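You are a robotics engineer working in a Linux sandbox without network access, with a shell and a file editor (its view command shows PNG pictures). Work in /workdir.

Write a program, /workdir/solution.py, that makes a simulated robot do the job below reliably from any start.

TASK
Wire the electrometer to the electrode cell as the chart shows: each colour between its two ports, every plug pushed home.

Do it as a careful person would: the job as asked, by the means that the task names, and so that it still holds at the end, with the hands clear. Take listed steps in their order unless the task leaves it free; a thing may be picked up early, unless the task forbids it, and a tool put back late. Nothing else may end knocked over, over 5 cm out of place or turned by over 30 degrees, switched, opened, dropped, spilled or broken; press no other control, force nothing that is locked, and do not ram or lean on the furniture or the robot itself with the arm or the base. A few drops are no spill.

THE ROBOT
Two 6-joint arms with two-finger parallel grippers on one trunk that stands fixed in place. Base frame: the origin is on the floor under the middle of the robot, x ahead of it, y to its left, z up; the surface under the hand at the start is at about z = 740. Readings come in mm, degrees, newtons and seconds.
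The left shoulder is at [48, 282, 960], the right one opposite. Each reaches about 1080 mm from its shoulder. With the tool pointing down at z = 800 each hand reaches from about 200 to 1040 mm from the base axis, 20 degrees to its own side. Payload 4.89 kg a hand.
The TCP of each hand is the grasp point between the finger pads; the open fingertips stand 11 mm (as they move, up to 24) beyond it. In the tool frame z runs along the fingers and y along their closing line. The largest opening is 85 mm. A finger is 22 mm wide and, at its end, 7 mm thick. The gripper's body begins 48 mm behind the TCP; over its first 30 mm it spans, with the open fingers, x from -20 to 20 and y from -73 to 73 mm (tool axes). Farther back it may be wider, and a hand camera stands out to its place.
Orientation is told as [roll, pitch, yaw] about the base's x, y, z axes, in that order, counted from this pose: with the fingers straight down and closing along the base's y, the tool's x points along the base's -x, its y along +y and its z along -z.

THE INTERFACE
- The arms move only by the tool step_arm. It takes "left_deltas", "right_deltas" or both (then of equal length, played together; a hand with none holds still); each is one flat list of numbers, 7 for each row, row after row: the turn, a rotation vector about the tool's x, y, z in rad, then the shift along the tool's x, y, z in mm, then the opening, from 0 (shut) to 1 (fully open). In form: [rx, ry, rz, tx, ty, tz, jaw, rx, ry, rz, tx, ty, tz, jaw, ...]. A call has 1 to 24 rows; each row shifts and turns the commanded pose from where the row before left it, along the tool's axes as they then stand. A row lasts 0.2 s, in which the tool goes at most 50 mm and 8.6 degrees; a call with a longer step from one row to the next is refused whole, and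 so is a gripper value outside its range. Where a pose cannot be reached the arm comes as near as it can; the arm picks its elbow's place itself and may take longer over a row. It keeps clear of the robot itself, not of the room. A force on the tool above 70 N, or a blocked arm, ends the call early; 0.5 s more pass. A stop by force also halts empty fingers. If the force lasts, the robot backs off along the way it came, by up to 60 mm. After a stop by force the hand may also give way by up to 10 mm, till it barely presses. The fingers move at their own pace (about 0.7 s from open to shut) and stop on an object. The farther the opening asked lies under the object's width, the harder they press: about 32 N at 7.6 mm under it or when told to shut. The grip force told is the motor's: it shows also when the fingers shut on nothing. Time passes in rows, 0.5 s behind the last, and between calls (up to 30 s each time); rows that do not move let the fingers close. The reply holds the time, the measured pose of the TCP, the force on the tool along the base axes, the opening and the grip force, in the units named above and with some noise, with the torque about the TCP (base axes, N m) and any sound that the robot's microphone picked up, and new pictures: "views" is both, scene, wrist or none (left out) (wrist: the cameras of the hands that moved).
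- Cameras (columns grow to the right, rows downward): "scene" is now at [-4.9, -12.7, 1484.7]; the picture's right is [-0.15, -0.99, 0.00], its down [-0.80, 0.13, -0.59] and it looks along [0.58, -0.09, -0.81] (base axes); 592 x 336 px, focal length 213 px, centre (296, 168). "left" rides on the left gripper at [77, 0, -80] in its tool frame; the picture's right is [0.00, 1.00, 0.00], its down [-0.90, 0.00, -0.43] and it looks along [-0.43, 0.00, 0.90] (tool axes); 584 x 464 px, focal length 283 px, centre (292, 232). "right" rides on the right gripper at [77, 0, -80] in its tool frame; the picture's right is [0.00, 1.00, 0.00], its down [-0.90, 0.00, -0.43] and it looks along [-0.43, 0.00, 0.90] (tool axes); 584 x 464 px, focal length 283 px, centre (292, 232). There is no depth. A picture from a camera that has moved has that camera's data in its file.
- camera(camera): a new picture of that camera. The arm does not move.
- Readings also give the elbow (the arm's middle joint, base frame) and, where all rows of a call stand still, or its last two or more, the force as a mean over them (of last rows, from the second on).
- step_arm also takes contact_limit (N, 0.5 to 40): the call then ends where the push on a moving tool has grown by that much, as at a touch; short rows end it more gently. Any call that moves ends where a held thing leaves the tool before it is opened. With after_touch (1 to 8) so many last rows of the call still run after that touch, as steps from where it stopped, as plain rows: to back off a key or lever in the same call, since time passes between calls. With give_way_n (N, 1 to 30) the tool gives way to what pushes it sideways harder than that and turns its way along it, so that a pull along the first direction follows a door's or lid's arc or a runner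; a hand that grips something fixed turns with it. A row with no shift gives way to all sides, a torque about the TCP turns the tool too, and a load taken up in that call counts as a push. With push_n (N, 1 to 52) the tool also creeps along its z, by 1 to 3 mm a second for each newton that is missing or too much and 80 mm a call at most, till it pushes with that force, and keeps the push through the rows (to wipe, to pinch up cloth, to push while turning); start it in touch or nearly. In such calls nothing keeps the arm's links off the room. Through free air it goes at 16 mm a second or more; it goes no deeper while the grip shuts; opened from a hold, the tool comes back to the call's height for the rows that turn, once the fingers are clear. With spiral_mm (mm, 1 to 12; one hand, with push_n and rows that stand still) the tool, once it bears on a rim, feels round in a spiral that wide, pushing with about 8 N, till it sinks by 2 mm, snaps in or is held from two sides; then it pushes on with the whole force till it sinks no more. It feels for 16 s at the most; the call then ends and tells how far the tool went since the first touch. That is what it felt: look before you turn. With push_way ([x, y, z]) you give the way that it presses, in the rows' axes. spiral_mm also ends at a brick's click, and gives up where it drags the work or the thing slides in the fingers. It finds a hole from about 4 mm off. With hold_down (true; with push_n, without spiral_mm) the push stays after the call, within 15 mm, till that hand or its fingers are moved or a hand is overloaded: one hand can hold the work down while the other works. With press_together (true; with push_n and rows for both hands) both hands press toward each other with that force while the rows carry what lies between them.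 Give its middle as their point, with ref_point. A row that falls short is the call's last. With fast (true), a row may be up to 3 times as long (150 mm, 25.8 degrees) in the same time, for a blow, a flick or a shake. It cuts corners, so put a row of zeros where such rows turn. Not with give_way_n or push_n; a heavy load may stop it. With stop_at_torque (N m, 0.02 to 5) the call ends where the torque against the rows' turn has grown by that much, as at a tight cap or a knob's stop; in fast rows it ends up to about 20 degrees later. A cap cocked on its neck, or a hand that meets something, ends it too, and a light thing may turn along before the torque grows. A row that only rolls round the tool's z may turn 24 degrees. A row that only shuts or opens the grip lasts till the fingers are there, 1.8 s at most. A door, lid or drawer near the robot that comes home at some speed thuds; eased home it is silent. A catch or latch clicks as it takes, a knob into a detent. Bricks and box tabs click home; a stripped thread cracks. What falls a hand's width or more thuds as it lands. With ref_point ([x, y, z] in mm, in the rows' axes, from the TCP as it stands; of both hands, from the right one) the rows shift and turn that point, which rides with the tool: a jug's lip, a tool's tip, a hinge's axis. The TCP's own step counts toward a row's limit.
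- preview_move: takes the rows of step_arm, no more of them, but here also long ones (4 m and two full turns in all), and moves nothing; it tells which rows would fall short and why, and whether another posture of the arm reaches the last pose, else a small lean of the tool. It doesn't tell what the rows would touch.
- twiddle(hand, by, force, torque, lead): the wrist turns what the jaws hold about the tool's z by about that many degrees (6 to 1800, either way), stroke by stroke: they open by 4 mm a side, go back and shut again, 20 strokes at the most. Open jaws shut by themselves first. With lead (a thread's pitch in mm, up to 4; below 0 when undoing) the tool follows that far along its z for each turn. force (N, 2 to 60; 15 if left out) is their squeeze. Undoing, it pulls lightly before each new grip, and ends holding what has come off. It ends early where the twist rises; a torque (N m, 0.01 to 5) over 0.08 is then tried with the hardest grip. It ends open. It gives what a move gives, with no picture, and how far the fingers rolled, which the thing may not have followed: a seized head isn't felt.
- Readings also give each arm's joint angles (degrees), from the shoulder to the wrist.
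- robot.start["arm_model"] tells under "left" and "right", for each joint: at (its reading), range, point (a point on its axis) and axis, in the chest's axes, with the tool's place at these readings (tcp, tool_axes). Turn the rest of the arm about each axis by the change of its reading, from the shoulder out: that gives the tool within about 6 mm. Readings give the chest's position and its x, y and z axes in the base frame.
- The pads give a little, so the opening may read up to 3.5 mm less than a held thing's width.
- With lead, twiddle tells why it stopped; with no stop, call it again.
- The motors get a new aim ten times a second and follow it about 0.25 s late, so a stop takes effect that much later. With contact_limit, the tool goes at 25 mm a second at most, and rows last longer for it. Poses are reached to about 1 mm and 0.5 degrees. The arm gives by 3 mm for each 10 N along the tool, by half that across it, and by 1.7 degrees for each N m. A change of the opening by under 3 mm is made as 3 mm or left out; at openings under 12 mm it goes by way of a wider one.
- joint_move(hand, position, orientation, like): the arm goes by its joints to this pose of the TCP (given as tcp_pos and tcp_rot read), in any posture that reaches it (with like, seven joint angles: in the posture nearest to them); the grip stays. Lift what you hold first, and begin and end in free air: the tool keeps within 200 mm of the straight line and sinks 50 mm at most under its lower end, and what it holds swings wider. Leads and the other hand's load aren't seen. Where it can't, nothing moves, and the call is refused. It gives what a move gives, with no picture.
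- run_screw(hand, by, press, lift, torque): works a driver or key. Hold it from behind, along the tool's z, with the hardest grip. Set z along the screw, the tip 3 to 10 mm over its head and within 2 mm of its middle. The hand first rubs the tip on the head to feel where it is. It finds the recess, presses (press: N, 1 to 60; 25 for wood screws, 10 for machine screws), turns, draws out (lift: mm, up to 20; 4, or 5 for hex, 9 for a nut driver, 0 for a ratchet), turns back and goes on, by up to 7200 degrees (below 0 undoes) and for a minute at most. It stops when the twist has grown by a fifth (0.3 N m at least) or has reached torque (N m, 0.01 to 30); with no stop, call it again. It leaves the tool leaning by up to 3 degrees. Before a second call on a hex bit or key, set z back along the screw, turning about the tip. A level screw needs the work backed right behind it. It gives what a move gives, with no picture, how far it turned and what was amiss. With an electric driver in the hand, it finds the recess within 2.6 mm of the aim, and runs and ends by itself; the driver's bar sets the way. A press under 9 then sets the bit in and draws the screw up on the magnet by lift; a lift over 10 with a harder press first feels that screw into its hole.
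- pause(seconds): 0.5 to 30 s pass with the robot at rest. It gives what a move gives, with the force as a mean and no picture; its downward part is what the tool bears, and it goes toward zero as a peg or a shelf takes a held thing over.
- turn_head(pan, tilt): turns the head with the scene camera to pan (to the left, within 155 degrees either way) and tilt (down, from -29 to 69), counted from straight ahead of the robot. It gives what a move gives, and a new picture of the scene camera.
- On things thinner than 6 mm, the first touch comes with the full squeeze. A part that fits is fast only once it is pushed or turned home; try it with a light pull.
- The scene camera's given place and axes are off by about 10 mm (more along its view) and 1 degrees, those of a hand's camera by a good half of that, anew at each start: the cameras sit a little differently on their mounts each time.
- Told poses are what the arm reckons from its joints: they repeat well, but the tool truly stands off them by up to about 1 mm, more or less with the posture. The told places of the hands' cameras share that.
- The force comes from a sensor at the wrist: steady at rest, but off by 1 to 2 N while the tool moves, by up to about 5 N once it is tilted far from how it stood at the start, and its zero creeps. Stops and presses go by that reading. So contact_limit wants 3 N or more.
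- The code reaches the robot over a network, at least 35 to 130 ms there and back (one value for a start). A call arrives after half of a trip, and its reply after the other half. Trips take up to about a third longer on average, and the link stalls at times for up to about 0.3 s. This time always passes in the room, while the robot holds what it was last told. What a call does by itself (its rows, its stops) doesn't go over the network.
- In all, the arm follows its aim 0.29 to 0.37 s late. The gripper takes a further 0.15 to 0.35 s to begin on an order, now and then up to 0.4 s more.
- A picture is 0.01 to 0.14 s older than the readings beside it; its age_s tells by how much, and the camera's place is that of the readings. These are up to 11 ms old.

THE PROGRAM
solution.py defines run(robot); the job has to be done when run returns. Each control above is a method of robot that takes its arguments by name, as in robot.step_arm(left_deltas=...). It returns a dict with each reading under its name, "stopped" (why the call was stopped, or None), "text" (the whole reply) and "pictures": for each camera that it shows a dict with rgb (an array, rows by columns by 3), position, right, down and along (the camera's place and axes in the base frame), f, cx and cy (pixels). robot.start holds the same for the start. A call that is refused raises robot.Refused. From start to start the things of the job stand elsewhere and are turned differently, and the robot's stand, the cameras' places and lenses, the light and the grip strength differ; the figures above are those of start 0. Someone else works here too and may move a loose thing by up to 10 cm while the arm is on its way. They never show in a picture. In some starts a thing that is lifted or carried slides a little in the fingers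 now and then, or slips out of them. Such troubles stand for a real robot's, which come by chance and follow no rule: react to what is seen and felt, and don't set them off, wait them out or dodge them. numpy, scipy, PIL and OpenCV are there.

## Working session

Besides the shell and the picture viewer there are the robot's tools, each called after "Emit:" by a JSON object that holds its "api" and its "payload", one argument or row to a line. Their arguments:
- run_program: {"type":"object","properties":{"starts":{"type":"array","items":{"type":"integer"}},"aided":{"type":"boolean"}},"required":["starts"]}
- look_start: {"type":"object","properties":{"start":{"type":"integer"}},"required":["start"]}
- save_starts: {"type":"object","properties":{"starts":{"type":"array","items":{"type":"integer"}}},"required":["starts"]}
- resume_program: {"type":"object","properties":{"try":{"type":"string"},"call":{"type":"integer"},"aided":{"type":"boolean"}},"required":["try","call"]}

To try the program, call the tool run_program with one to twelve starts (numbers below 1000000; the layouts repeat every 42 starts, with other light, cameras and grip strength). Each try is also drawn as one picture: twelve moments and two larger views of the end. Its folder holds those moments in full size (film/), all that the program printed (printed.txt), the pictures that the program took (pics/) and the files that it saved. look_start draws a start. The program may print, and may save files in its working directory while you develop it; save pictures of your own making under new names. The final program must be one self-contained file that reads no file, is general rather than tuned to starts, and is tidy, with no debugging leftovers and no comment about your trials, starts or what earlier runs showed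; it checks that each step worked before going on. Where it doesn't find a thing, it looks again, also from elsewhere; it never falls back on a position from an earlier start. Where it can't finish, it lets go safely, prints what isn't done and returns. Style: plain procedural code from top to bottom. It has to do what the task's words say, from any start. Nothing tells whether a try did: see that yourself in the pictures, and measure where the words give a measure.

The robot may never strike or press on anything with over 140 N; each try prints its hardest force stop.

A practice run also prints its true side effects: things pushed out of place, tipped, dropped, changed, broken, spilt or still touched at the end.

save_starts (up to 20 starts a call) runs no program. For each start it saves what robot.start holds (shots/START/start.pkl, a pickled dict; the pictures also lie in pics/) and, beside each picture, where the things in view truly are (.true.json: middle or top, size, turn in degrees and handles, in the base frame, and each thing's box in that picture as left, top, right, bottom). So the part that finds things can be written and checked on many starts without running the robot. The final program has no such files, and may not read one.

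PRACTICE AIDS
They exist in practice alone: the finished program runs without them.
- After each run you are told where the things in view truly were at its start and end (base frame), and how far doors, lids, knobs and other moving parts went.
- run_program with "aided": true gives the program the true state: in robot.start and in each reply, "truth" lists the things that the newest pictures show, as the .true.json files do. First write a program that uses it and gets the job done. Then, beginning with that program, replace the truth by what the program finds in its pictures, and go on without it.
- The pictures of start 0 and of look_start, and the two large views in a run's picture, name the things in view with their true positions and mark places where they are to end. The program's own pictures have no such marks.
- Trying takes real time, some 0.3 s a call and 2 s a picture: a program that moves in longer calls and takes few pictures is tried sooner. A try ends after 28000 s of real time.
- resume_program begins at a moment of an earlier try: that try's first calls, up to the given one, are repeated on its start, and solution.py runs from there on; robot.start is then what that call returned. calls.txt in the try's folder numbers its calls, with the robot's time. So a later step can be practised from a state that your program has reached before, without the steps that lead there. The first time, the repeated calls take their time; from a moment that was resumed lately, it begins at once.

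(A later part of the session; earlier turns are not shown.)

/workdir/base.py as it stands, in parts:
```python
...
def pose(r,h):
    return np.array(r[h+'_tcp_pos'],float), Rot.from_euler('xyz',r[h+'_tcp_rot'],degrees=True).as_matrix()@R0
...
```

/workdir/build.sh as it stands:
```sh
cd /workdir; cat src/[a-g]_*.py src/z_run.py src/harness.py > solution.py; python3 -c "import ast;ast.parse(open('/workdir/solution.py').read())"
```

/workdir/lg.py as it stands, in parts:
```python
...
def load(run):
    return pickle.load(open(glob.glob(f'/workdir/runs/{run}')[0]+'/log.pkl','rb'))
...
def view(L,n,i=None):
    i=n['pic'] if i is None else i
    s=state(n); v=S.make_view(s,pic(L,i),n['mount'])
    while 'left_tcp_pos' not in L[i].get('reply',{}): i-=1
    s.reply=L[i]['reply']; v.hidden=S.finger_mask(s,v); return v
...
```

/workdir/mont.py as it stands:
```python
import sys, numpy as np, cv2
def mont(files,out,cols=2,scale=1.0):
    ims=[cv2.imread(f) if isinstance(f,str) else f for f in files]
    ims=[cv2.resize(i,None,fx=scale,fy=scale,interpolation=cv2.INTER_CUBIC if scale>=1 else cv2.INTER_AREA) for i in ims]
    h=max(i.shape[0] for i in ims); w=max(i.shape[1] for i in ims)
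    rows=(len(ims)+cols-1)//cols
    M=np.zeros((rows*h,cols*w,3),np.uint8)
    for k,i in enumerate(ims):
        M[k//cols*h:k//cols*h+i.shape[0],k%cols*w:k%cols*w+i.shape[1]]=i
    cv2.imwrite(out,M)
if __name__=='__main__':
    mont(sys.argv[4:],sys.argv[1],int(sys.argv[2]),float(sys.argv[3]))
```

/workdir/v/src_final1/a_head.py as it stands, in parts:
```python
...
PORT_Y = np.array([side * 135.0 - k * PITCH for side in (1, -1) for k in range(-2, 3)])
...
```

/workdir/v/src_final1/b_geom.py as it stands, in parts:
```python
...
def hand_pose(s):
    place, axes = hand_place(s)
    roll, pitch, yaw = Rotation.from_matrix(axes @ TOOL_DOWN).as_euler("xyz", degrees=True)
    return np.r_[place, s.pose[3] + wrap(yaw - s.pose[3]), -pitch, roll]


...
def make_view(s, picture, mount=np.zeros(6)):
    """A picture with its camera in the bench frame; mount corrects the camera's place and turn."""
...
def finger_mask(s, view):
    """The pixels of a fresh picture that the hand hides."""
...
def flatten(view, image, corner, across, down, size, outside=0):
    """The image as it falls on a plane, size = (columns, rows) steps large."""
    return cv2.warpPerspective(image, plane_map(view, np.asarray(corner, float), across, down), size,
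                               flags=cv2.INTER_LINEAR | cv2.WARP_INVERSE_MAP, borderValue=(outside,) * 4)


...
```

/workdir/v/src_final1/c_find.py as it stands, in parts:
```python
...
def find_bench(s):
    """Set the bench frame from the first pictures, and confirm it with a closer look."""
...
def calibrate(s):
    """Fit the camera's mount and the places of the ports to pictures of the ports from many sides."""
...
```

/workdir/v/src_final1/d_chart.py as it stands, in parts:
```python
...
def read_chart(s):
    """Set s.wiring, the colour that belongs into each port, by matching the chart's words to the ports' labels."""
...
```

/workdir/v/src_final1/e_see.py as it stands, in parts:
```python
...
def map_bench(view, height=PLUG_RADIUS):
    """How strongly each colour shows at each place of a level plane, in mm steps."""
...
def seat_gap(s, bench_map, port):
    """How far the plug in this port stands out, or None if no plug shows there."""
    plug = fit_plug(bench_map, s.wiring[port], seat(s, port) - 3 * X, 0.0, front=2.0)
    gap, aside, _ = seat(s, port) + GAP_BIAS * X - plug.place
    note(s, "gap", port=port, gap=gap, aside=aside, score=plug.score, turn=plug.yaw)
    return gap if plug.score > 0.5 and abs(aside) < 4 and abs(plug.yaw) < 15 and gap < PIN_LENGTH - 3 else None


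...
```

Emit:
{"api": "run_program", "payload": {
  "starts": [30,31,32,33,34,35,36,37,38,39,40,41]
}}

```text
start 30: the program ran to its end; ended at 1640 s after 298 calls; force stops 1, the hardest at 70 N; side effects: none; picture: runs/025_start30/film.png
truly, at the start (base frame, mm): red test lead middle [408.0, 820.0, 743.0]; red plug middle [421.0, 664.0, 746.0], turned -32.0 degrees; red plug middle [389.0, 678.0, 746.0], turned 162.0 degrees; white test lead middle [520.0, 292.0, 743.0]; white plug middle [503.0, 453.0, 746.0], turned 173.0 degrees; white plug middle [539.0, 453.0, 746.0], turned 40.0 degrees; blue test lead middle [432.0, 610.0, 743.0]; blue plug middle [457.0, 744.0, 746.0], turned 174.0 degrees; blue plug middle [493.0, 747.0, 746.0], turned 11.0 degrees; green test lead middle [424.0, 334.0, 743.0]; green plug middle [412.0, 495.0, 746.0], turned 171.0 degrees; green plug middle [448.0, 493.0, 746.0], turned 169.0 degrees; yellow test lead middle [507.0, 702.0, 743.0]; yellow plug middle [569.0, 553.0, 746.0], turned -147.0 degrees; yellow plug middle [534.0, 543.0, 746.0], turned -156.0 degrees; dial thermometer middle [565.0, 949.0, 791.0], turned -90.0 degrees
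truly, at the end (base frame, mm): red test lead middle [483.0, 533.0, 760.0]; red plug middle [577.0, 344.0, 778.0], turned -88.0 degrees; white test lead middle [461.0, 459.0, 754.0]; white plug middle [577.0, 614.0, 778.0], turned -89.0 degrees; white plug middle [577.0, 301.0, 778.0], turned 90.0 degrees; blue test lead middle [449.0, 591.0, 755.0]; blue plug middle [577.0, 657.0, 778.0], turned 86.0 degrees; blue plug middle [577.0, 473.0, 778.0], turned 82.0 degrees; green test lead middle [462.0, 572.0, 755.0]; green plug middle [577.0, 430.0, 778.0], turned -87.0 degrees; yellow test lead middle [503.0, 506.0, 768.0]; yellow plug middle [577.0, 571.0, 778.0], turned -91.0 degrees; yellow plug middle [577.0, 387.0, 778.0], turned 90.0 degrees
All ten plugs are home.

start 31: the program ran to its end; ended at 1854 s after 328 calls; force stops 0; side effects: none; picture: runs/025_start31/film.png
truly, at the start (base frame, mm): red test lead middle [748.0, 228.0, 743.0]; red plug middle [643.0, 106.0, 746.0], turned -58.0 degrees; red plug middle [618.0, 133.0, 746.0], turned 148.0 degrees; white test lead middle [486.0, -231.0, 743.0]; white plug middle [568.0, -92.0, 746.0], turned 134.0 degrees; white plug middle [596.0, -114.0, 746.0], turned 18.0 degrees; blue test lead middle [666.0, 65.0, 744.0]; blue plug middle [791.0, 159.0, 746.0], turned 119.0 degrees; blue plug middle [815.0, 132.0, 746.0], turned -46.0 degrees; green test lead middle [353.0, -87.0, 737.0]; green plug middle [495.0, -11.0, 746.0], turned -71.0 degrees; green plug middle [508.0, -45.0, 746.0], turned -70.0 degrees; yellow test lead middle [796.0, 159.0, 743.0]; yellow plug middle [727.0, 13.0, 746.0], turned 171.0 degrees; yellow plug middle [697.0, 31.0, 746.0], turned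 161.0 degrees; air filter middle [928.0, 320.0, 760.0], turned -135.0 degrees
truly, at the end (base frame, mm): red test lead middle [597.0, 22.0, 759.0]; red plug middle [797.0, 52.0, 778.0], turned 44.0 degrees; red plug middle [545.0, -200.0, 778.0], turned -123.0 degrees; white test lead middle [575.0, -114.0, 762.0]; white plug middle [515.0, -230.0, 778.0], turned 178.0 degrees; white plug middle [736.0, -9.0, 778.0], turned -162.0 degrees; blue test lead middle [596.0, 42.0, 763.0]; blue plug middle [766.0, 21.0, 778.0], turned 45.0 degrees; blue plug middle [636.0, -109.0, 778.0], turned 44.0 degrees; green test lead middle [627.0, 58.0, 764.0]; green plug middle [606.0, -139.0, 778.0], turned -135.0 degrees; green plug middle [827.0, 82.0, 778.0], turned -134.0 degrees; yellow test lead middle [621.0, 28.0, 769.0]; yellow plug middle [575.0, -169.0, 778.0], turned 44.0 degrees; yellow plug middle [705.0, -39.0, 778.0], turned 46.0 degrees
All ten plugs are home.

start 32: the program ran to its end; ended at 3717 s after 675 calls; force stops 0; side effects: none; picture: runs/025_start32/film.png
truly, at the start (base frame, mm): red test lead middle [711.0, 184.0, 743.0]; red plug middle [604.0, 64.0, 746.0], turned -59.0 degrees; red plug middle [580.0, 90.0, 746.0], turned 147.0 degrees; white test lead middle [488.0, -241.0, 744.0]; white plug middle [581.0, -108.0, 746.0], turned -37.0 degrees; white plug middle [609.0, -142.0, 747.0], turned -71.0 degrees; blue test lead middle [693.0, 88.0, 743.0]; blue plug middle [791.0, 214.0, 746.0], turned 135.0 degrees; blue plug middle [818.0, 192.0, 746.0], turned -36.0 degrees; green test lead middle [411.0, -236.0, 743.0]; green plug middle [449.0, -76.0, 746.0], turned 98.0 degrees; green plug middle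 [483.0, -96.0, 746.0], turned -27.0 degrees; yellow test lead middle [770.0, 87.0, 743.0]; yellow plug middle [673.0, -42.0, 746.0], turned 159.0 degrees; yellow plug middle [647.0, -17.0, 746.0], turned 146.0 degrees
truly, at the end (base frame, mm): red test lead middle [572.0, -45.0, 752.0]; red plug middle [509.0, -234.0, 778.0], turned 40.0 degrees; red plug middle [761.0, 17.0, 778.0], turned 44.0 degrees; white test lead middle [503.0, -58.0, 757.0]; white plug middle [479.0, -266.0, 778.0], turned -135.0 degrees; white plug middle [700.0, -45.0, 778.0], turned -135.0 degrees; blue test lead middle [587.0, -22.0, 756.0]; blue plug middle [601.0, -144.0, 778.0], turned 41.0 degrees; blue plug middle [731.0, -14.0, 778.0], turned 44.0 degrees; green test lead middle [654.0, -24.0, 762.0]; green plug middle [800.0, 54.0, 776.0], turned -4.0 degrees; green plug middle [571.0, -174.0, 778.0], turned 45.0 degrees; yellow test lead middle [546.0, -46.0, 765.0]; yellow plug middle [670.0, -75.0, 778.0], turned -130.0 degrees; yellow plug middle [540.0, -205.0, 778.0], turned 45.0 degrees; dial thermometer middle [929.0, 201.0, 791.0], turned -135.0 degrees
Not done, because no way was found to go on. Not home: the green plug for port 1 from the left, the red plug for port 2 from the left, the red plug for port 9 from the left.

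start 33: the program ran to its end; ended at 1177 s after 219 calls; force stops 0; side effects: none; picture: runs/025_start33/film.png
truly, at the start (base frame, mm): red test lead middle [751.0, 366.0, 743.0]; red plug middle [640.0, 247.0, 746.0], turned -64.0 degrees; red plug middle [622.0, 278.0, 746.0], turned 125.0 degrees; white test lead middle [456.0, -66.0, 743.0]; white plug middle [562.0, 55.0, 746.0], turned 124.0 degrees; white plug middle [587.0, 29.0, 746.0], turned 5.0 degrees; blue test lead middle [703.0, 246.0, 743.0]; blue plug middle [806.0, 371.0, 746.0], turned 115.0 degrees; blue plug middle [831.0, 345.0, 746.0], turned -42.0 degrees; green test lead middle [438.0, 56.0, 743.0]; green plug middle [552.0, 170.0, 746.0], turned 121.0 degrees; green plug middle [574.0, 142.0, 746.0], turned 1.0 degrees; yellow test lead middle [849.0, 293.0, 743.0]; yellow plug middle [745.0, 173.0, 746.0], turned 140.0 degrees; yellow plug middle [722.0, 201.0, 746.0], turned 131.0 degrees
truly, at the end (base frame, mm): red test lead middle [577.0, 145.0, 757.0]; red plug middle [545.0, -59.0, 778.0], turned -132.0 degrees; white test lead middle [541.0, 121.0, 755.0]; white plug middle [736.0, 132.0, 778.0], turned 41.0 degrees; white plug middle [515.0, -89.0, 778.0], turned 45.0 degrees; blue test lead middle [612.0, 167.0, 755.0]; blue plug middle [637.0, 33.0, 778.0], turned -133.0 degrees; blue plug middle [766.0, 163.0, 778.0], turned 43.0 degrees; green test lead middle [625.0, 162.0, 758.0]; green plug middle [606.0, 2.0, 778.0], turned 40.0 degrees; yellow test lead middle [520.0, 105.0, 772.0]; yellow plug middle [706.0, 102.0, 778.0], turned -135.0 degrees; yellow plug middle [575.0, -28.0, 778.0], turned -137.0 degrees
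All ten plugs are home.

start 34: the program ran to its end; ended at 1767 s after 316 calls; force stops 0; side effects: none; picture: runs/025_start34/film.png
truly, at the start (base frame, mm): red test lead middle [706.0, 280.0, 743.0]; red plug middle [610.0, 151.0, 746.0], turned -51.0 degrees; red plug middle [584.0, 175.0, 746.0], turned 149.0 degrees; white test lead middle [416.0, -64.0, 743.0]; white plug middle [560.0, 10.0, 746.0], turned -61.0 degrees; white plug middle [572.0, -24.0, 746.0], turned -71.0 degrees; blue test lead middle [746.0, 109.0, 743.0]; blue plug middle [851.0, 232.0, 746.0], turned -8.0 degrees; blue plug middle [876.0, 204.0, 746.0], turned -35.0 degrees; green test lead middle [349.0, -51.0, 743.0]; green plug middle [468.0, 66.0, 746.0], turned 120.0 degrees; green plug middle [474.0, 40.0, 746.0], turned -50.0 degrees; yellow test lead middle [777.0, 170.0, 743.0]; yellow plug middle [679.0, 41.0, 746.0], turned 158.0 degrees; yellow plug middle [653.0, 66.0, 746.0], turned 147.0 degrees
truly, at the end (base frame, mm): red test lead middle [583.0, 59.0, 758.0]; red plug middle [797.0, 122.0, 778.0], turned 43.0 degrees; red plug middle [545.0, -129.0, 778.0], turned -124.0 degrees; white test lead middle [534.0, 42.0, 755.0]; white plug middle [736.0, 62.0, 778.0], turned -135.0 degrees; white plug middle [515.0, -160.0, 778.0], turned -136.0 degrees; blue test lead middle [650.0, 72.0, 761.0]; blue plug middle [636.0, -38.0, 778.0], turned -123.0 degrees; blue plug middle [767.0, 92.0, 778.0], turned -134.0 degrees; green test lead middle [622.0, 97.0, 760.0]; green plug middle [827.0, 153.0, 778.0], turned -133.0 degrees; green plug middle [606.0, -68.0, 778.0], turned -135.0 degrees; yellow test lead middle [556.0, 77.0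, 761.0]; yellow plug middle [706.0, 31.0, 778.0], turned -135.0 degrees; yellow plug middle [576.0, -99.0, 778.0], turned 52.0 degrees
All ten plugs are home.

start 35: the program ran to its end; ended at 1260 s after 251 calls; force stops 0; side effects: none; picture: runs/025_start35/film.png
truly, at the start (base frame, mm): red test lead middle [482.0, 693.0, 743.0]; red plug middle [477.0, 532.0, 746.0], turned -20.0 degrees; red plug middle [442.0, 537.0, 746.0], turned -171.0 degrees; white test lead middle [589.0, 193.0, 743.0]; white plug middle [560.0, 345.0, 746.0], turned -163.0 degrees; white plug middle [593.0, 357.0, 746.0], turned 35.0 degrees; blue test lead middle [530.0, 592.0, 743.0]; blue plug middle [491.0, 750.0, 747.0], turned -164.0 degrees; blue plug middle [541.0, 753.0, 746.0], turned 17.0 degrees; green test lead middle [517.0, 296.0, 743.0]; green plug middle [546.0, 436.0, 746.0], turned -175.0 degrees; green plug middle [581.0, 443.0, 746.0], turned 26.0 degrees; yellow test lead middle [577.0, 730.0, 743.0]; yellow plug middle [604.0, 570.0, 746.0], turned -152.0 degrees; yellow plug middle [568.0, 568.0, 746.0], turned -166.0 degrees
truly, at the end (base frame, mm): red test lead middle [548.0, 481.0, 760.0]; red plug middle [627.0, 294.0, 778.0], turned 85.0 degrees; white test lead middle [492.0, 415.0, 757.0]; white plug middle [627.0, 564.0, 778.0], turned -86.0 degrees; white plug middle [627.0, 251.0, 778.0], turned 89.0 degrees; blue test lead middle [560.0, 534.0, 754.0]; blue plug middle [627.0, 423.0, 778.0], turned -88.0 degrees; blue plug middle [627.0, 607.0, 778.0], turned 83.0 degrees; green test lead middle [511.0, 515.0, 756.0]; green plug middle [627.0, 380.0, 778.0], turned 89.0 degrees; yellow test lead middle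 [493.0, 428.0, 763.0]; yellow plug middle [627.0, 521.0, 778.0], turned 90.0 degrees; yellow plug middle [627.0, 337.0, 778.0], turned 90.0 degrees
All ten plugs are home.

start 36: the program ran to its end; ended at 907 s after 187 calls; force stops 0; side effects: none; picture: runs/025_start36/film.png
truly, at the start (base frame, mm): red test lead middle [401.0, 798.0, 727.0]; red plug middle [464.0, 654.0, 746.0], turned 22.0 degrees; red plug middle [430.0, 641.0, 746.0], turned 22.0 degrees; white test lead middle [541.0, 248.0, 743.0]; white plug middle [547.0, 409.0, 746.0], turned 165.0 degrees; white plug middle [582.0, 404.0, 746.0], turned 32.0 degrees; blue test lead middle [525.0, 656.0, 743.0]; blue plug middle [503.0, 816.0, 746.0], turned 165.0 degrees; blue plug middle [539.0, 817.0, 746.0], turned 11.0 degrees; green test lead middle [451.0, 217.0, 743.0]; green plug middle [425.0, 376.0, 746.0], turned 176.0 degrees; green plug middle [461.0, 378.0, 746.0], turned 43.0 degrees; yellow test lead middle [586.0, 696.0, 743.0]; yellow plug middle [604.0, 535.0, 746.0], turned -170.0 degrees; yellow plug middle [568.0, 535.0, 746.0], turned -175.0 degrees; dial thermometer middle [615.0, 899.0, 791.0], turned -90.0 degrees
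truly, at the end (base frame, mm): red test lead middle [569.0, 495.0, 787.0]; red plug middle [627.0, 650.0, 778.0], turned 90.0 degrees; white test lead middle [493.0, 405.0, 758.0]; white plug middle [627.0, 564.0, 778.0], turned 90.0 degrees; blue test lead middle [523.0, 549.0, 761.0]; blue plug middle [627.0, 607.0, 778.0], turned 89.0 degrees; blue plug middle [627.0, 423.0, 778.0], turned -90.0 degrees; green test lead middle [513.0, 523.0, 758.0]; green plug middle [627.0, 693.0, 778.0], turned 89.0 degrees; green plug middle [627.0, 380.0, 778.0], turned 88.0 degrees; yellow test lead middle [538.0, 506.0, 762.0]; yellow plug middle [627.0, 337.0, 778.0], turned 90.0 degrees; yellow plug middle [627.0, 521.0, 778.0], turned 89.0 degrees
All ten plugs are home.

start 37: the program ran to its end; ended at 1477 s after 268 calls; force stops 0; side effects: none; picture: runs/025_start37/film.png
truly, at the start (base frame, mm): red test lead middle [684.0, 231.0, 743.0]; red plug middle [571.0, 114.0, 746.0], turned -65.0 degrees; red plug middle [554.0, 145.0, 746.0], turned 124.0 degrees; white test lead middle [396.0, -150.0, 743.0]; white plug middle [510.0, -34.0, 746.0], turned 120.0 degrees; white plug middle [532.0, -62.0, 746.0], turned 1.0 degrees; blue test lead middle [697.0, 149.0, 743.0]; blue plug middle [787.0, 283.0, 746.0], turned 121.0 degrees; blue plug middle [814.0, 260.0, 746.0], turned -28.0 degrees; green test lead middle [383.0, -80.0, 743.0]; green plug middle [479.0, 50.0, 746.0], turned 130.0 degrees; green plug middle [505.0, 26.0, 746.0], turned 7.0 degrees; yellow test lead middle [825.0, 195.0, 743.0]; yellow plug middle [741.0, 91.0, 746.0], turned 138.0 degrees; yellow plug middle [717.0, 118.0, 746.0], turned 133.0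 degrees
truly, at the end (base frame, mm): red test lead middle [534.0, 38.0, 758.0]; red plug middle [761.0, 87.0, 778.0], turned -134.0 degrees; red plug middle [510.0, -165.0, 778.0], turned -133.0 degrees; white test lead middle [502.0, 14.0, 755.0]; white plug middle [701.0, 26.0, 778.0], turned 39.0 degrees; white plug middle [479.0, -195.0, 778.0], turned -129.0 degrees; blue test lead middle [594.0, 32.0, 754.0]; blue plug middle [731.0, 57.0, 778.0], turned 46.0 degrees; blue plug middle [601.0, -73.0, 778.0], turned -123.0 degrees; green test lead middle [585.0, 81.0, 758.0]; green plug middle [792.0, 117.0, 778.0], turned 44.0 degrees; green plug middle [571.0, -104.0, 778.0], turned -134.0 degrees; yellow test lead middle [622.0, -9.0, 779.0]; yellow plug middle [670.0, -4.0, 778.0], turned 45.0 degrees; yellow plug middle [540.0, -134.0, 778.0], turned -134.0 degrees
All ten plugs are home.

start 38: the program ran to its end; ended at 1106 s after 216 calls; force stops 0; side effects: none; picture: runs/025_start38/film.png
truly, at the start (base frame, mm): red test lead middle [749.0, 315.0, 743.0]; red plug middle [643.0, 194.0, 746.0], turned -56.0 degrees; red plug middle [618.0, 221.0, 746.0], turned 144.0 degrees; white test lead middle [536.0, 4.0, 743.0]; white plug middle [670.0, 94.0, 746.0], turned 109.0 degrees; white plug middle [686.0, 62.0, 746.0], turned -9.0 degrees; blue test lead middle [873.0, 235.0, 745.0]; blue plug middle [992.0, 305.0, 746.0], turned 140.0 degrees; blue plug middle [1018.0, 292.0, 746.0], turned -25.0 degrees; green test lead middle [412.0, 48.0, 735.0]; green plug middle [556.0, 119.0, 746.0], turned -73.0 degrees; green plug middle [567.0, 85.0, 746.0], turned -72.0 degrees; yellow test lead middle [899.0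, 262.0, 743.0]; yellow plug middle [798.0, 136.0, 746.0], turned 156.0 degrees; yellow plug middle [773.0, 162.0, 746.0], turned 138.0 degrees
truly, at the end (base frame, mm): red test lead middle [652.0, 150.0, 756.0]; red plug middle [867.0, 193.0, 778.0], turned 42.0 degrees; red plug middle [616.0, -59.0, 778.0], turned 44.0 degrees; white test lead middle [610.0, 111.0, 758.0]; white plug middle [807.0, 132.0, 778.0], turned 45.0 degrees; white plug middle [586.0, -89.0, 778.0], turned 45.0 degrees; blue test lead middle [717.0, 193.0, 758.0]; blue plug middle [837.0, 163.0, 778.0], turned -135.0 degrees; blue plug middle [707.0, 33.0, 778.0], turned 44.0 degrees; green test lead middle [707.0, 191.0, 758.0]; green plug middle [677.0, 2.0, 778.0], turned 44.0 degrees; yellow test lead middle [685.0, 125.0, 765.0]; yellow plug middle [776.0, 102.0, 778.0], turned 46.0 degrees; yellow plug middle [646.0, -28.0, 778.0], turned 44.0 degrees
All ten plugs are home.

start 39: the program ran to its end; ended at 2085 s after 417 calls; force stops 0; side effects: none; picture: runs/025_start39/film.png
truly, at the start (base frame, mm): red test lead middle [842.0, 348.0, 743.0]; red plug middle [754.0, 212.0, 746.0], turned -47.0 degrees; red plug middle [726.0, 235.0, 746.0], turned 152.0 degrees; white test lead middle [608.0, -120.0, 743.0]; white plug middle [661.0, 32.0, 746.0], turned 155.0 degrees; white plug middle [693.0, 18.0, 746.0], turned 86.0 degrees; blue test lead middle [822.0, 222.0, 743.0]; blue plug middle [923.0, 348.0, 746.0], turned 122.0 degrees; blue plug middle [949.0, 323.0, 746.0], turned -38.0 degrees; green test lead middle [604.0, -17.0, 744.0]; green plug middle [630.0, 145.0, 746.0], turned 165.0 degrees; green plug middle [662.0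, 131.0, 746.0], turned 160.0 degrees; yellow test lead middle [902.0, 217.0, 743.0]; yellow plug middle [806.0, 89.0, 746.0], turned 146.0 degrees; yellow plug middle [778.0, 112.0, 746.0], turned 144.0 degrees
truly, at the end (base frame, mm): red test lead middle [703.0, 103.0, 753.0]; red plug middle [651.0, -94.0, 778.0], turned 19.0 degrees; white test lead middle [689.0, 17.0, 760.0]; white plug middle [842.0, 97.0, 778.0], turned 45.0 degrees; white plug middle [621.0, -124.0, 778.0], turned 45.0 degrees; blue test lead middle [712.0, 156.0, 758.0]; blue plug middle [743.0, -3.0, 778.0], turned -128.0 degrees; green test lead middle [791.0, 112.0, 763.0]; green plug middle [712.0, -33.0, 778.0], turned -135.0 degrees; yellow test lead middle [678.0, 69.0, 782.0]; yellow plug middle [682.0, -63.0, 778.0], turned 44.0 degrees; yellow plug middle [812.0, 67.0, 778.0], turned 45.0 degrees
All ten plugs are home.

start 40: the program ran to its end; ended at 797 s after 160 calls; force stops 0; side effects: none; picture: runs/025_start40/film.png
truly, at the start (base frame, mm): red test lead middle [695.0, 274.0, 743.0]; red plug middle [601.0, 143.0, 746.0], turned -47.0 degrees; red plug middle [575.0, 166.0, 746.0], turned 153.0 degrees; white test lead middle [469.0, -128.0, 743.0]; white plug middle [555.0, 3.0, 746.0], turned 148.0 degrees; white plug middle [586.0, -14.0, 746.0], turned -15.0 degrees; blue test lead middle [609.0, 107.0, 743.0]; blue plug middle [712.0, 204.0, 746.0], turned 137.0 degrees; blue plug middle [742.0, 185.0, 746.0], turned -28.0 degrees; green test lead middle [311.0, -73.0, 740.0]; green plug middle [452.0, 5.0, 746.0], turned -68.0 degrees; green plug middle [465.0, -28.0, 746.0], turned -68.0 degrees; yellow test lead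 middle [787.0, 179.0, 743.0]; yellow plug middle [695.0, 51.0, 746.0], turned 153.0 degrees; yellow plug middle [665.0, 70.0, 746.0], turned 150.0 degrees; dial thermometer middle [929.0, 271.0, 791.0], turned -135.0 degrees
truly, at the end (base frame, mm): red test lead middle [545.0, 41.0, 756.0]; red plug middle [761.0, 87.0, 778.0], turned -134.0 degrees; red plug middle [510.0, -165.0, 778.0], turned -129.0 degrees; white test lead middle [518.0, -59.0, 757.0]; white plug middle [700.0, 26.0, 778.0], turned 41.0 degrees; white plug middle [479.0, -195.0, 778.0], turned 46.0 degrees; blue test lead middle [574.0, 59.0, 757.0]; blue plug middle [731.0, 56.0, 778.0], turned -112.0 degrees; blue plug middle [601.0, -74.0, 778.0], turned -88.0 degrees; green test lead middle [580.0, 27.0, 761.0]; green plug middle [792.0, 117.0, 778.0], turned -134.0 degrees; green plug middle [570.0, -104.0, 778.0], turned -134.0 degrees; yellow test lead middle [586.0, 37.0, 761.0]; yellow plug middle [540.0, -134.0, 778.0], turned 44.0 degrees; yellow plug middle [670.0, -4.0, 778.0], turned -131.0 degrees
All ten plugs are home.

start 41: the program ran to its end; ended at 1511 s after 261 calls; force stops 0; side effects: none; picture: runs/025_start41/film.png
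truly, at the start (base frame, mm): red test lead middle [788.0, 250.0, 743.0]; red plug middle [669.0, 141.0, 746.0], turned -67.0 degrees; red plug middle [648.0, 170.0, 746.0], turned 143.0 degrees; white test lead middle [480.0, -100.0, 744.0]; white plug middle [619.0, -16.0, 746.0], turned -65.0 degrees; white plug middle [634.0, -54.0, 746.0], turned -63.0 degrees; blue test lead middle [780.0, 169.0, 743.0]; blue plug middle [875.0, 300.0, 747.0], turned -113.0 degrees; blue plug middle [902.0, 275.0, 746.0], turned -26.0 degrees; green test lead middle [459.0, -136.0, 743.0]; green plug middle [519.0, 17.0, 746.0], turned 112.0 degrees; green plug middle [560.0, -11.0, 746.0], turned -12.0 degrees; yellow test lead middle [849.0, 149.0, 743.0]; yellow plug middle [744.0, 23.0, 746.0], turned 132.0 degrees; yellow plug middle [724.0, 53.0, 746.0], turned 128.0 degrees; air filter middle [999.0, 391.0, 760.0], turned -135.0 degrees
truly, at the end (base frame, mm): red test lead middle [652.0, 60.0, 757.0]; red plug middle [867.0, 122.0, 778.0], turned 44.0 degrees; red plug middle [616.0, -129.0, 778.0], turned 20.0 degrees; white test lead middle [605.0, 43.0, 754.0]; white plug middle [807.0, 62.0, 778.0], turned 44.0 degrees; white plug middle [586.0, -160.0, 778.0], turned 46.0 degrees; blue test lead middle [705.0, 80.0, 754.0]; blue plug middle [707.0, -38.0, 778.0], turned 39.0 degrees; blue plug middle [837.0, 92.0, 778.0], turned 42.0 degrees; green test lead middle [715.0, 109.0, 760.0]; green plug middle [677.0, -68.0, 778.0], turned 43.0 degrees; green plug middle [898.0, 153.0, 778.0], turned 45.0 degrees; yellow test lead middle [611.0, 38.0, 767.0]; yellow plug middle [776.0, 31.0, 778.0], turned -134.0 degrees; yellow plug middle [646.0, -99.0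, 778.0], turned -134.0 degrees
All ten plugs are home.
```

```bash
cd /workdir; ls runs/025_start30 runs/025_start30/pics | tail -12; tail -5 runs/025_start30/calls.txt | cut -c1-250; cat runs/025_start30/pics/$(ls runs/025_start30/pics | grep json | tail -1) | head -c 600
```

```text
325_left.json
325_left.png
331_left.json
331_left.png
332_left.json
332_left.png
333_left.json
333_left.png
348_left.json
348_left.png
349_left.json
349_left.png
294 1603.1 s step_arm
295 1604.7 s step_arm
296 1615.5 s step_arm
297 1630.6 s step_arm
298 1640.0 s step_arm
{"position": [471.3, 346.8, 1081.1], "right": [-0.0006, 1.0, 0.0072], "down": [0.9631, -0.0014, 0.2688], "along": [0.2688, 0.007, -0.9631], "f": 283.1, "cx": 292.0, "cy": 232.0, "age_s": 0.036}
```

```bash
cd /workdir && cat > ends.py <<'E'
import sys,glob,cv2,numpy as np,json
# the last two survey pictures of each try, cropped to the ports
tiles=[]
for run in sys.argv[1:]:
    fs=sorted(glob.glob(f'runs/{run}/pics/*_left.png'),key=lambda f:int(f.split('/')[-1].split('_')[0]))
    high=[f for f in fs if json.load(open(f[:-3]+'json'))['position'][2]>1050][-2:]
    ims=[cv2.imread(f) for f in high]
    ys=[np.array(json.load(open(f[:-3]+'json'))['position'])@np.array(json.load(open(f[:-3]+'json'))['right']) for f in high]
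    ims=[cv2.rotate(im,cv2.ROTATE_180) for _,im in sorted(zip(ys,ims),key=lambda p:-p[0])]
    t=np.hstack([ims[0][150:340,210:480],ims[1][150:340,100:370]])
    cv2.putText(t,run,(4,184),0,0.45,(255,255,255),1); tiles.append(t)
while len(tiles)%3: tiles.append(tiles[0]*0)
cv2.imwrite('v/a.png',np.vstack([np.hstack(tiles[i:i+3]) for i in range(0,len(tiles),3)]))
E
python3 ends.py $(ls runs | grep ^025)
```

```text
(no output)
```

View /workdir/v/a.png

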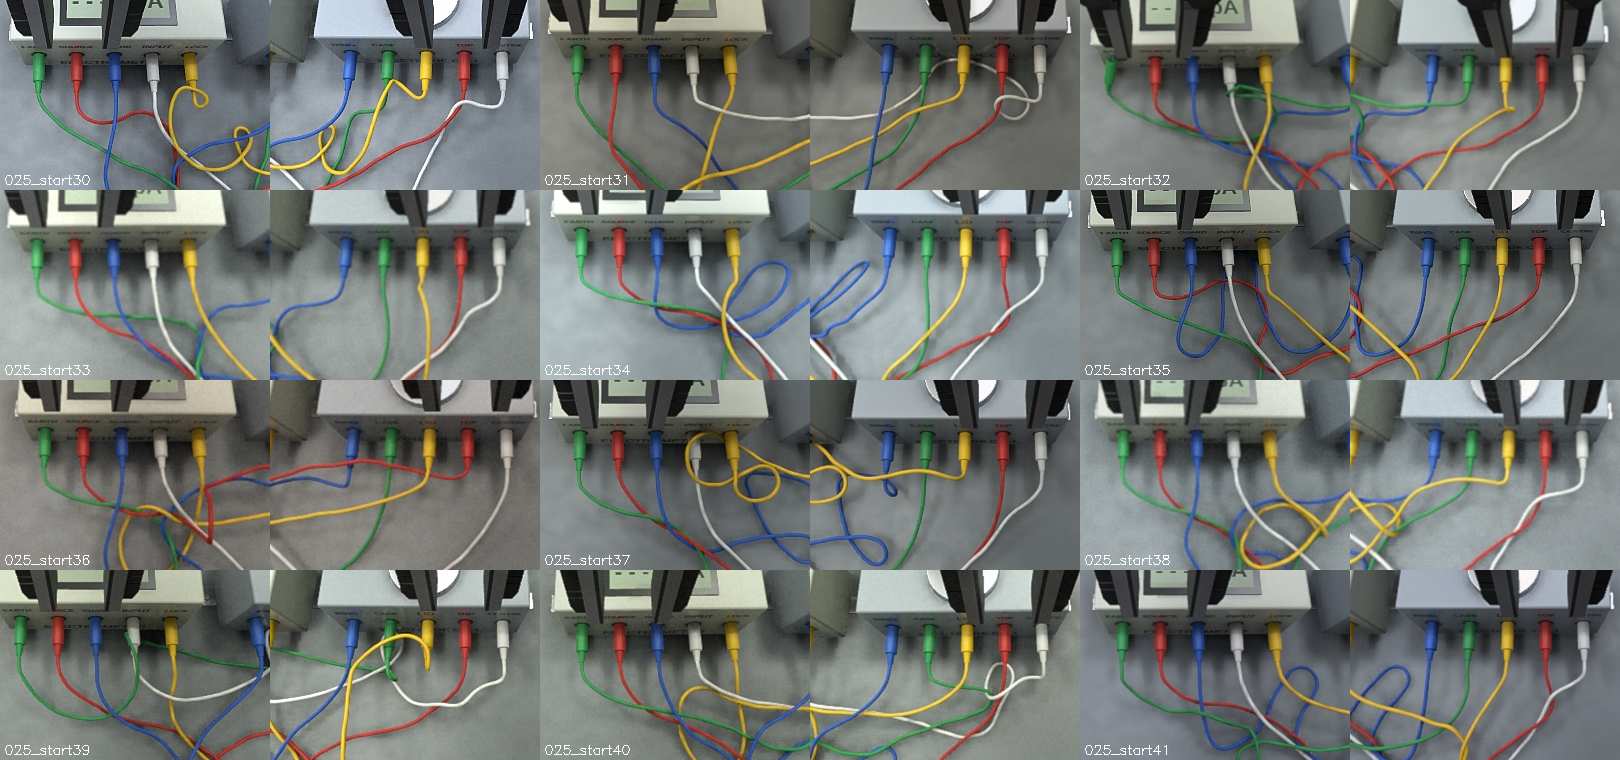

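```bash
cd /workdir && cat > seq.py <<'E'
import sys,glob,cv2,numpy as np,json
# survey pairs of a try without a log: python3 seq.py RUN from to [scale]
run=sys.argv[1]; a,b=int(sys.argv[2]),int(sys.argv[3]); sc=float(sys.argv[4]) if len(sys.argv)>4 else 0.5
num=lambda f:int(f.split('/')[-1].split('_')[0])
fs=sorted(glob.glob(f'runs/{run}/pics/*_left.png'),key=num)
J={f:json.load(open(f[:-3]+'json')) for f in fs}
high=[f for f in fs if 1060<J[f]['position'][2]<1100 and J[f]['along'][2]<-0.93 and a<=num(f)<=b]
tiles=[]
for f,g in zip(high,high[1:]):
    if num(g)-num(f)!=1: continue
    pair=sorted((f,g),key=lambda h:-np.array(J[h]['position'])@np.array(J[h]['right']))
    ims=[cv2.rotate(cv2.imread(h),cv2.ROTATE_180) for h in pair]
    t=cv2.resize(np.hstack([ims[0][170:420,110:455],ims[1][170:420,130:470]]),None,fx=sc,fy=sc,interpolation=cv2.INTER_AREA)
    cv2.putText(t,str(num(g)),(4,t.shape[0]-6),0,0.5,(255,255,255),1); tiles.append(t)
n=max(1,1620//tiles[0].shape[1])
while len(tiles)%n: tiles.append(tiles[0]*0)
cv2.imwrite('v/a.png',np.vstack([np.hstack(tiles[i:i+n]) for i in range(0,len(tiles),n)])); print(len(tiles))
E
python3 seq.py 025_start32 0 420 0.47; head -3 runs/025_start32/calls.txt; ls runs/025_start32/pics | tail -1
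```

```text
40
1 9.3 s step_arm
2 11.6 s step_arm
3 14.6 s step_arm
740_left.png
```

View /workdir/v/a.png

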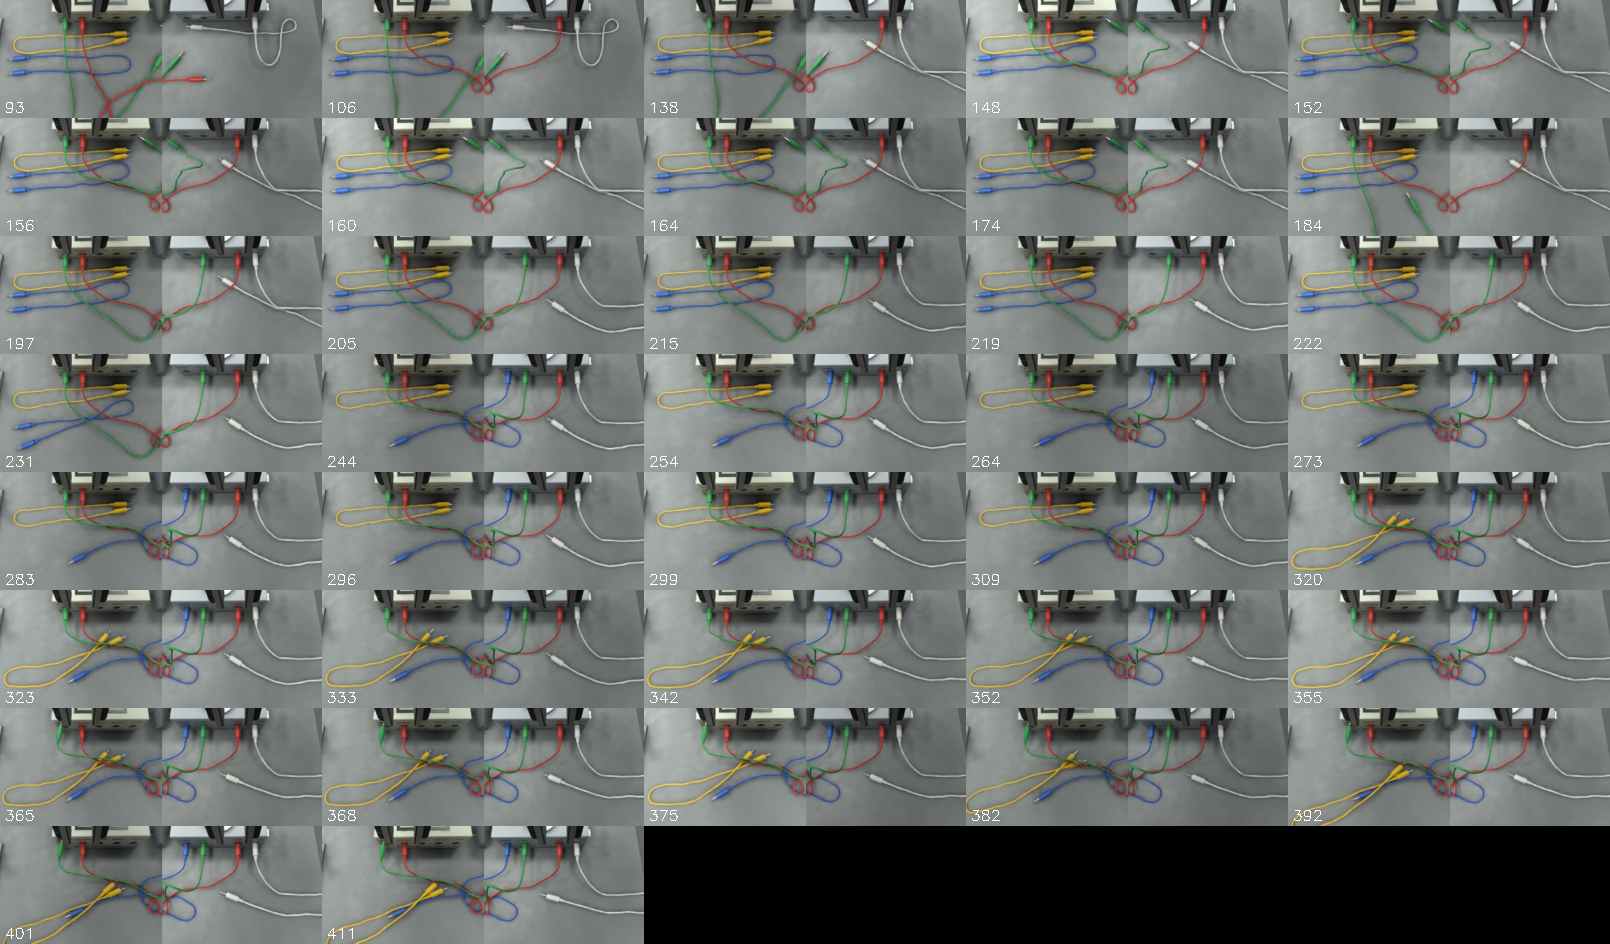

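```bash
cd /workdir && sh build.sh && cat > off.py <<'E'
from lg import *
import json,time
num=lambda f:int(f.split('/')[-1].split('_')[0])
def loadpic(f):
    p=json.load(open(f[:-3]+'json')); p={k:(np.array(v) if isinstance(v,list) else v) for k,v in p.items()}
    p['rgb']=cv2.imread(f)[...,::-1].copy(); return p
def setview(s,f,width=21):
    p=loadpic(f); s.picture=p; s.view=S.make_view(s,p,s.mount)
    cam=np.column_stack([p['right'],p['down'],p['along']]); a=np.arcsin(0.4335)
    ct=np.array([[0,-np.cos(a),-np.sin(a)],[1,0,0],[0,-np.sin(a),np.cos(a)]])
    ax=cam@ct.T; place=p['position']-ax@np.array([77,0,-80.])
    r,pi,y=S.Rotation.from_matrix(ax@S.TOOL_DOWN).as_euler('xyz',degrees=True)
    s.reply={'left_tcp_pos':place,'left_tcp_rot':[r,pi,y],'left_grip_width':width,'t':0}
    s.view.hidden=S.finger_mask(s,s.view); s.pose=np.zeros(6); s.pose=S.hand_pose(s); return s.view
def prepare(run):
    fs=sorted(glob.glob(f'runs/{run}/pics/*_left.png'),key=num); fs=[f for f in fs if num(f)>0]
    st={c:loadpic(glob.glob(f'runs/{run}/pics/000_{c}.png')[0]) for c in ('scene','left','right') if glob.glob(f'runs/{run}/pics/000_{c}.png')}
    s=NS(mount=np.zeros(6),hand='left',gaps={},loose=[],tried=[],allowed={},pushes={},setbacks=[0]*10)
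    it=iter(fs)
    S.look_from=lambda s,pose,opening=None,wary=False: setview(s,next(it),85)
    S.choose_hand=lambda s:setattr(s,'pose',np.zeros(6)); S.note=lambda *a,**k:None
    s.robot=NS(start={'pictures':st,'head pan, tilt':(0,0)})
    S.find_bench(s); S.calibrate(s); S.read_chart(s)
    return s,list(it)
if __name__=='__main__':
    for run in sys.argv[1:]:
        s,rest=prepare(run)
        print(run,s.origin.round(1),round(s.yaw,2),'mount',s.mount[:3].round(1),np.degrees(s.mount[3:]).round(2),'next',num(rest[0]),'ports',s.ports[[0,4,5,9]].round(1).tolist())
E
ls runs/025_start32/pics | head -8; python3 off.py 025_start32 025_start31 025_start39 025_start30
```

```text
000_left.json
000_left.png
000_right.json
000_right.png
000_scene.json
000_scene.png
003_left.json
003_left.png
025_start32 [ 645.2 -119.4  740.6] -45.1 mount [ -5.    5.3 -12.1] [-0.04  0.14  0.56] next 18 ports [[-0.0, 221.1, 37.9], [0.2, 49.1, 37.9], [-0.1, -49.1, 38.1], [-0.0, -221.1, 38.1]]
025_start31 [680.3 -82.2 740.4] -44.97 mount [-3.5 -3.   1.3] [ 0.15  0.05 -0.06] next 18 ports [[-0.0, 221.1, 37.9], [0.2, 49.1, 37.9], [-0.1, -49.1, 38.1], [-0.0, -221.1, 38.1]]
025_start39 [787.5  23.3 739.8] -45.01 mount [-1.  -1.3 -4. ] [ 0.14  0.34 -0.04] next 19 ports [[0.0, 221.0, 37.9], [0.1, 49.0, 37.9], [-0.1, -49.0, 38.1], [0.0, -221.0, 38.1]]
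025_start30 [591.  522.4 740. ] -0.03 mount [-1.6  2.8  0.2] [ 0.32 -0.15 -0.36] next 18 ports [[0.0, 221.0, 37.9], [0.0, 49.0, 37.9], [-0.0, -49.0, 38.1], [0.0, -221.0, 38.1]]
```

```bash
cd /workdir && cat > t34.py <<'E'
from off import *
run=sys.argv[1]; s,rest=prepare(run); ids=[int(x) for x in sys.argv[2].split(',')]
out=[]
S.note=lambda s,tag,**k: out.append('%d:%.1f/%.1f/s%.2f'%(k['port'],k['gap'],k['aside'],k['score']))
tiles=[]
for f in rest:
    if num(f) in ids:
        v=setview(s,f); m=S.map_bench(v,S.PORT_Z); out.clear()
        for p in range(10):
            if abs(S.PORT_Y[p]-v.eye[1])<150: S.seat_gap(s,m,p)
        print(num(f),s.pose.round(0),' '.join(o for o in out if not o.endswith('s0.00')))
        im=S.flatten(v,v.rgb,np.array([15,v.eye[1]+130,38.]),-0.5*S.Y,-0.5*S.X,(520,200))
        im=bgr(im)
        for p in range(10):
            for x in (0,-32): cv2.line(im,(int((v.eye[1]+130-S.PORT_Y[p])*2)-20,int((15-x+1.5*0)*2)),(int((v.eye[1]+130-S.PORT_Y[p])*2)-14,int((15-x)*2)),(255,0,255),1)
        cv2.putText(im,str(num(f)),(4,194),0,0.5,(255,255,255),1); tiles.append(im)
while len(tiles)%3: tiles.append(tiles[0]*0)
cv2.imwrite('v/a.png',np.vstack([np.hstack(tiles[i:i+3]) for i in range(0,len(tiles),3)]))
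E
ls runs/025_start32/pics | grep png | cut -d_ -f1 | tr '\n' ' ' | cut -c1-900; python3 t34.py 025_start32 92,93,105,106,243,244,245,246,253,254,255,256
```

```text
000 000 000 003 004 006 007 008 010 011 013 014 016 017 018 020 021 035 037 039 052 054 056 065 067 069 081 083 085 092 093 095 105 106 108 115 116 117 118 119 120 121 122 123 124 125 126 127 129 137 138 147 148 150 151 152 154 155 156 158 159 160 161 163 164 165 173 174 175 183 184 186 196 197 199 204 205 207 214 215 217 218 219 220 221 222 224 230 231 233 243 244 246 253 254 255 263 264 265 272 273 275 282 283 284 291 293 294 295 296 297 298 299 301 308 309 310 315 317 318 319 320 321 322 323 325 332 333 334 341 342 344 351 352 353 354 355 356 364 365 366 367 368 369 370 372 373 374 375 376 381 382 384 391 392 393 400 401 402 410 411 412 422 423 424 432 433 434 435 441 442 443 450 451 464 465 466 477 478 494 495 496 507 508 509 516 517 518 525 526 527 529 530 531 538 539 540 547 548 549 556 557 559 566 567 568 575 576 578 590 591 593 594 600 601 602 609 610 611 618 619 620 621 622 624 
92 [ -59. -174.  249.   -0.  -10.   -0.] 5:-16.6/-0.6/s0.01 6:-17.8/-5.6/s-0.00 7:-18.1/0.6/s-0.00 8:-17.0/-0.2/s-0.00 9:-0.9/-0.0/s0.98
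93 [-58. 175. 250.  -0. -10.  -0.] 0:-0.8/0.5/s0.95 1:0.6/0.4/s0.94 4:-16.1/1.5/s0.01
105 [ -58. -174.  249.   -0.  -10.   -0.] 5:-16.5/0.3/s0.01 6:-17.1/-9.2/s-0.00 7:-18.4/0.4/s-0.00 8:0.4/0.3/s0.93 9:-0.9/-0.3/s0.98
106 [-57. 176. 250.  -0. -10.  -0.] 0:-0.7/0.1/s0.96 1:0.6/0.1/s0.95 4:-18.1/2.6/s0.02
243 [ -58. -174.  250.    0.  -10.   -0.] 5:-0.5/-0.3/s0.88 6:-0.6/-0.2/s0.96 8:-0.1/0.4/s0.94 9:0.0/0.4/s1.00
244 [-59. 176. 249.   0. -10.  -0.] 0:-0.5/0.7/s0.95 1:1.0/0.6/s0.94 4:-17.4/2.1/s0.01
246 [ -78. -166.   65.  -35.   -0.   -0.] 6:-0.4/-0.4/s0.99
253 [ -60. -174.  250.   -0.  -10.   -0.] 5:-0.4/-0.4/s0.89 6:-0.6/-0.2/s0.97 8:0.1/0.3/s0.94 9:-0.4/0.2/s1.00
254 [-59. 175. 249.  -0. -10.  -0.] 0:-0.6/0.7/s0.95 1:1.1/0.5/s0.94 4:-17.9/1.5/s0.02
255 [ -49. -176.   64.   -6.   -0.   -0.] 5:-0.5/-0.6/s0.94 6:0.0/-0.5/s0.99 8:-1.4/-0.8/s0.88
```

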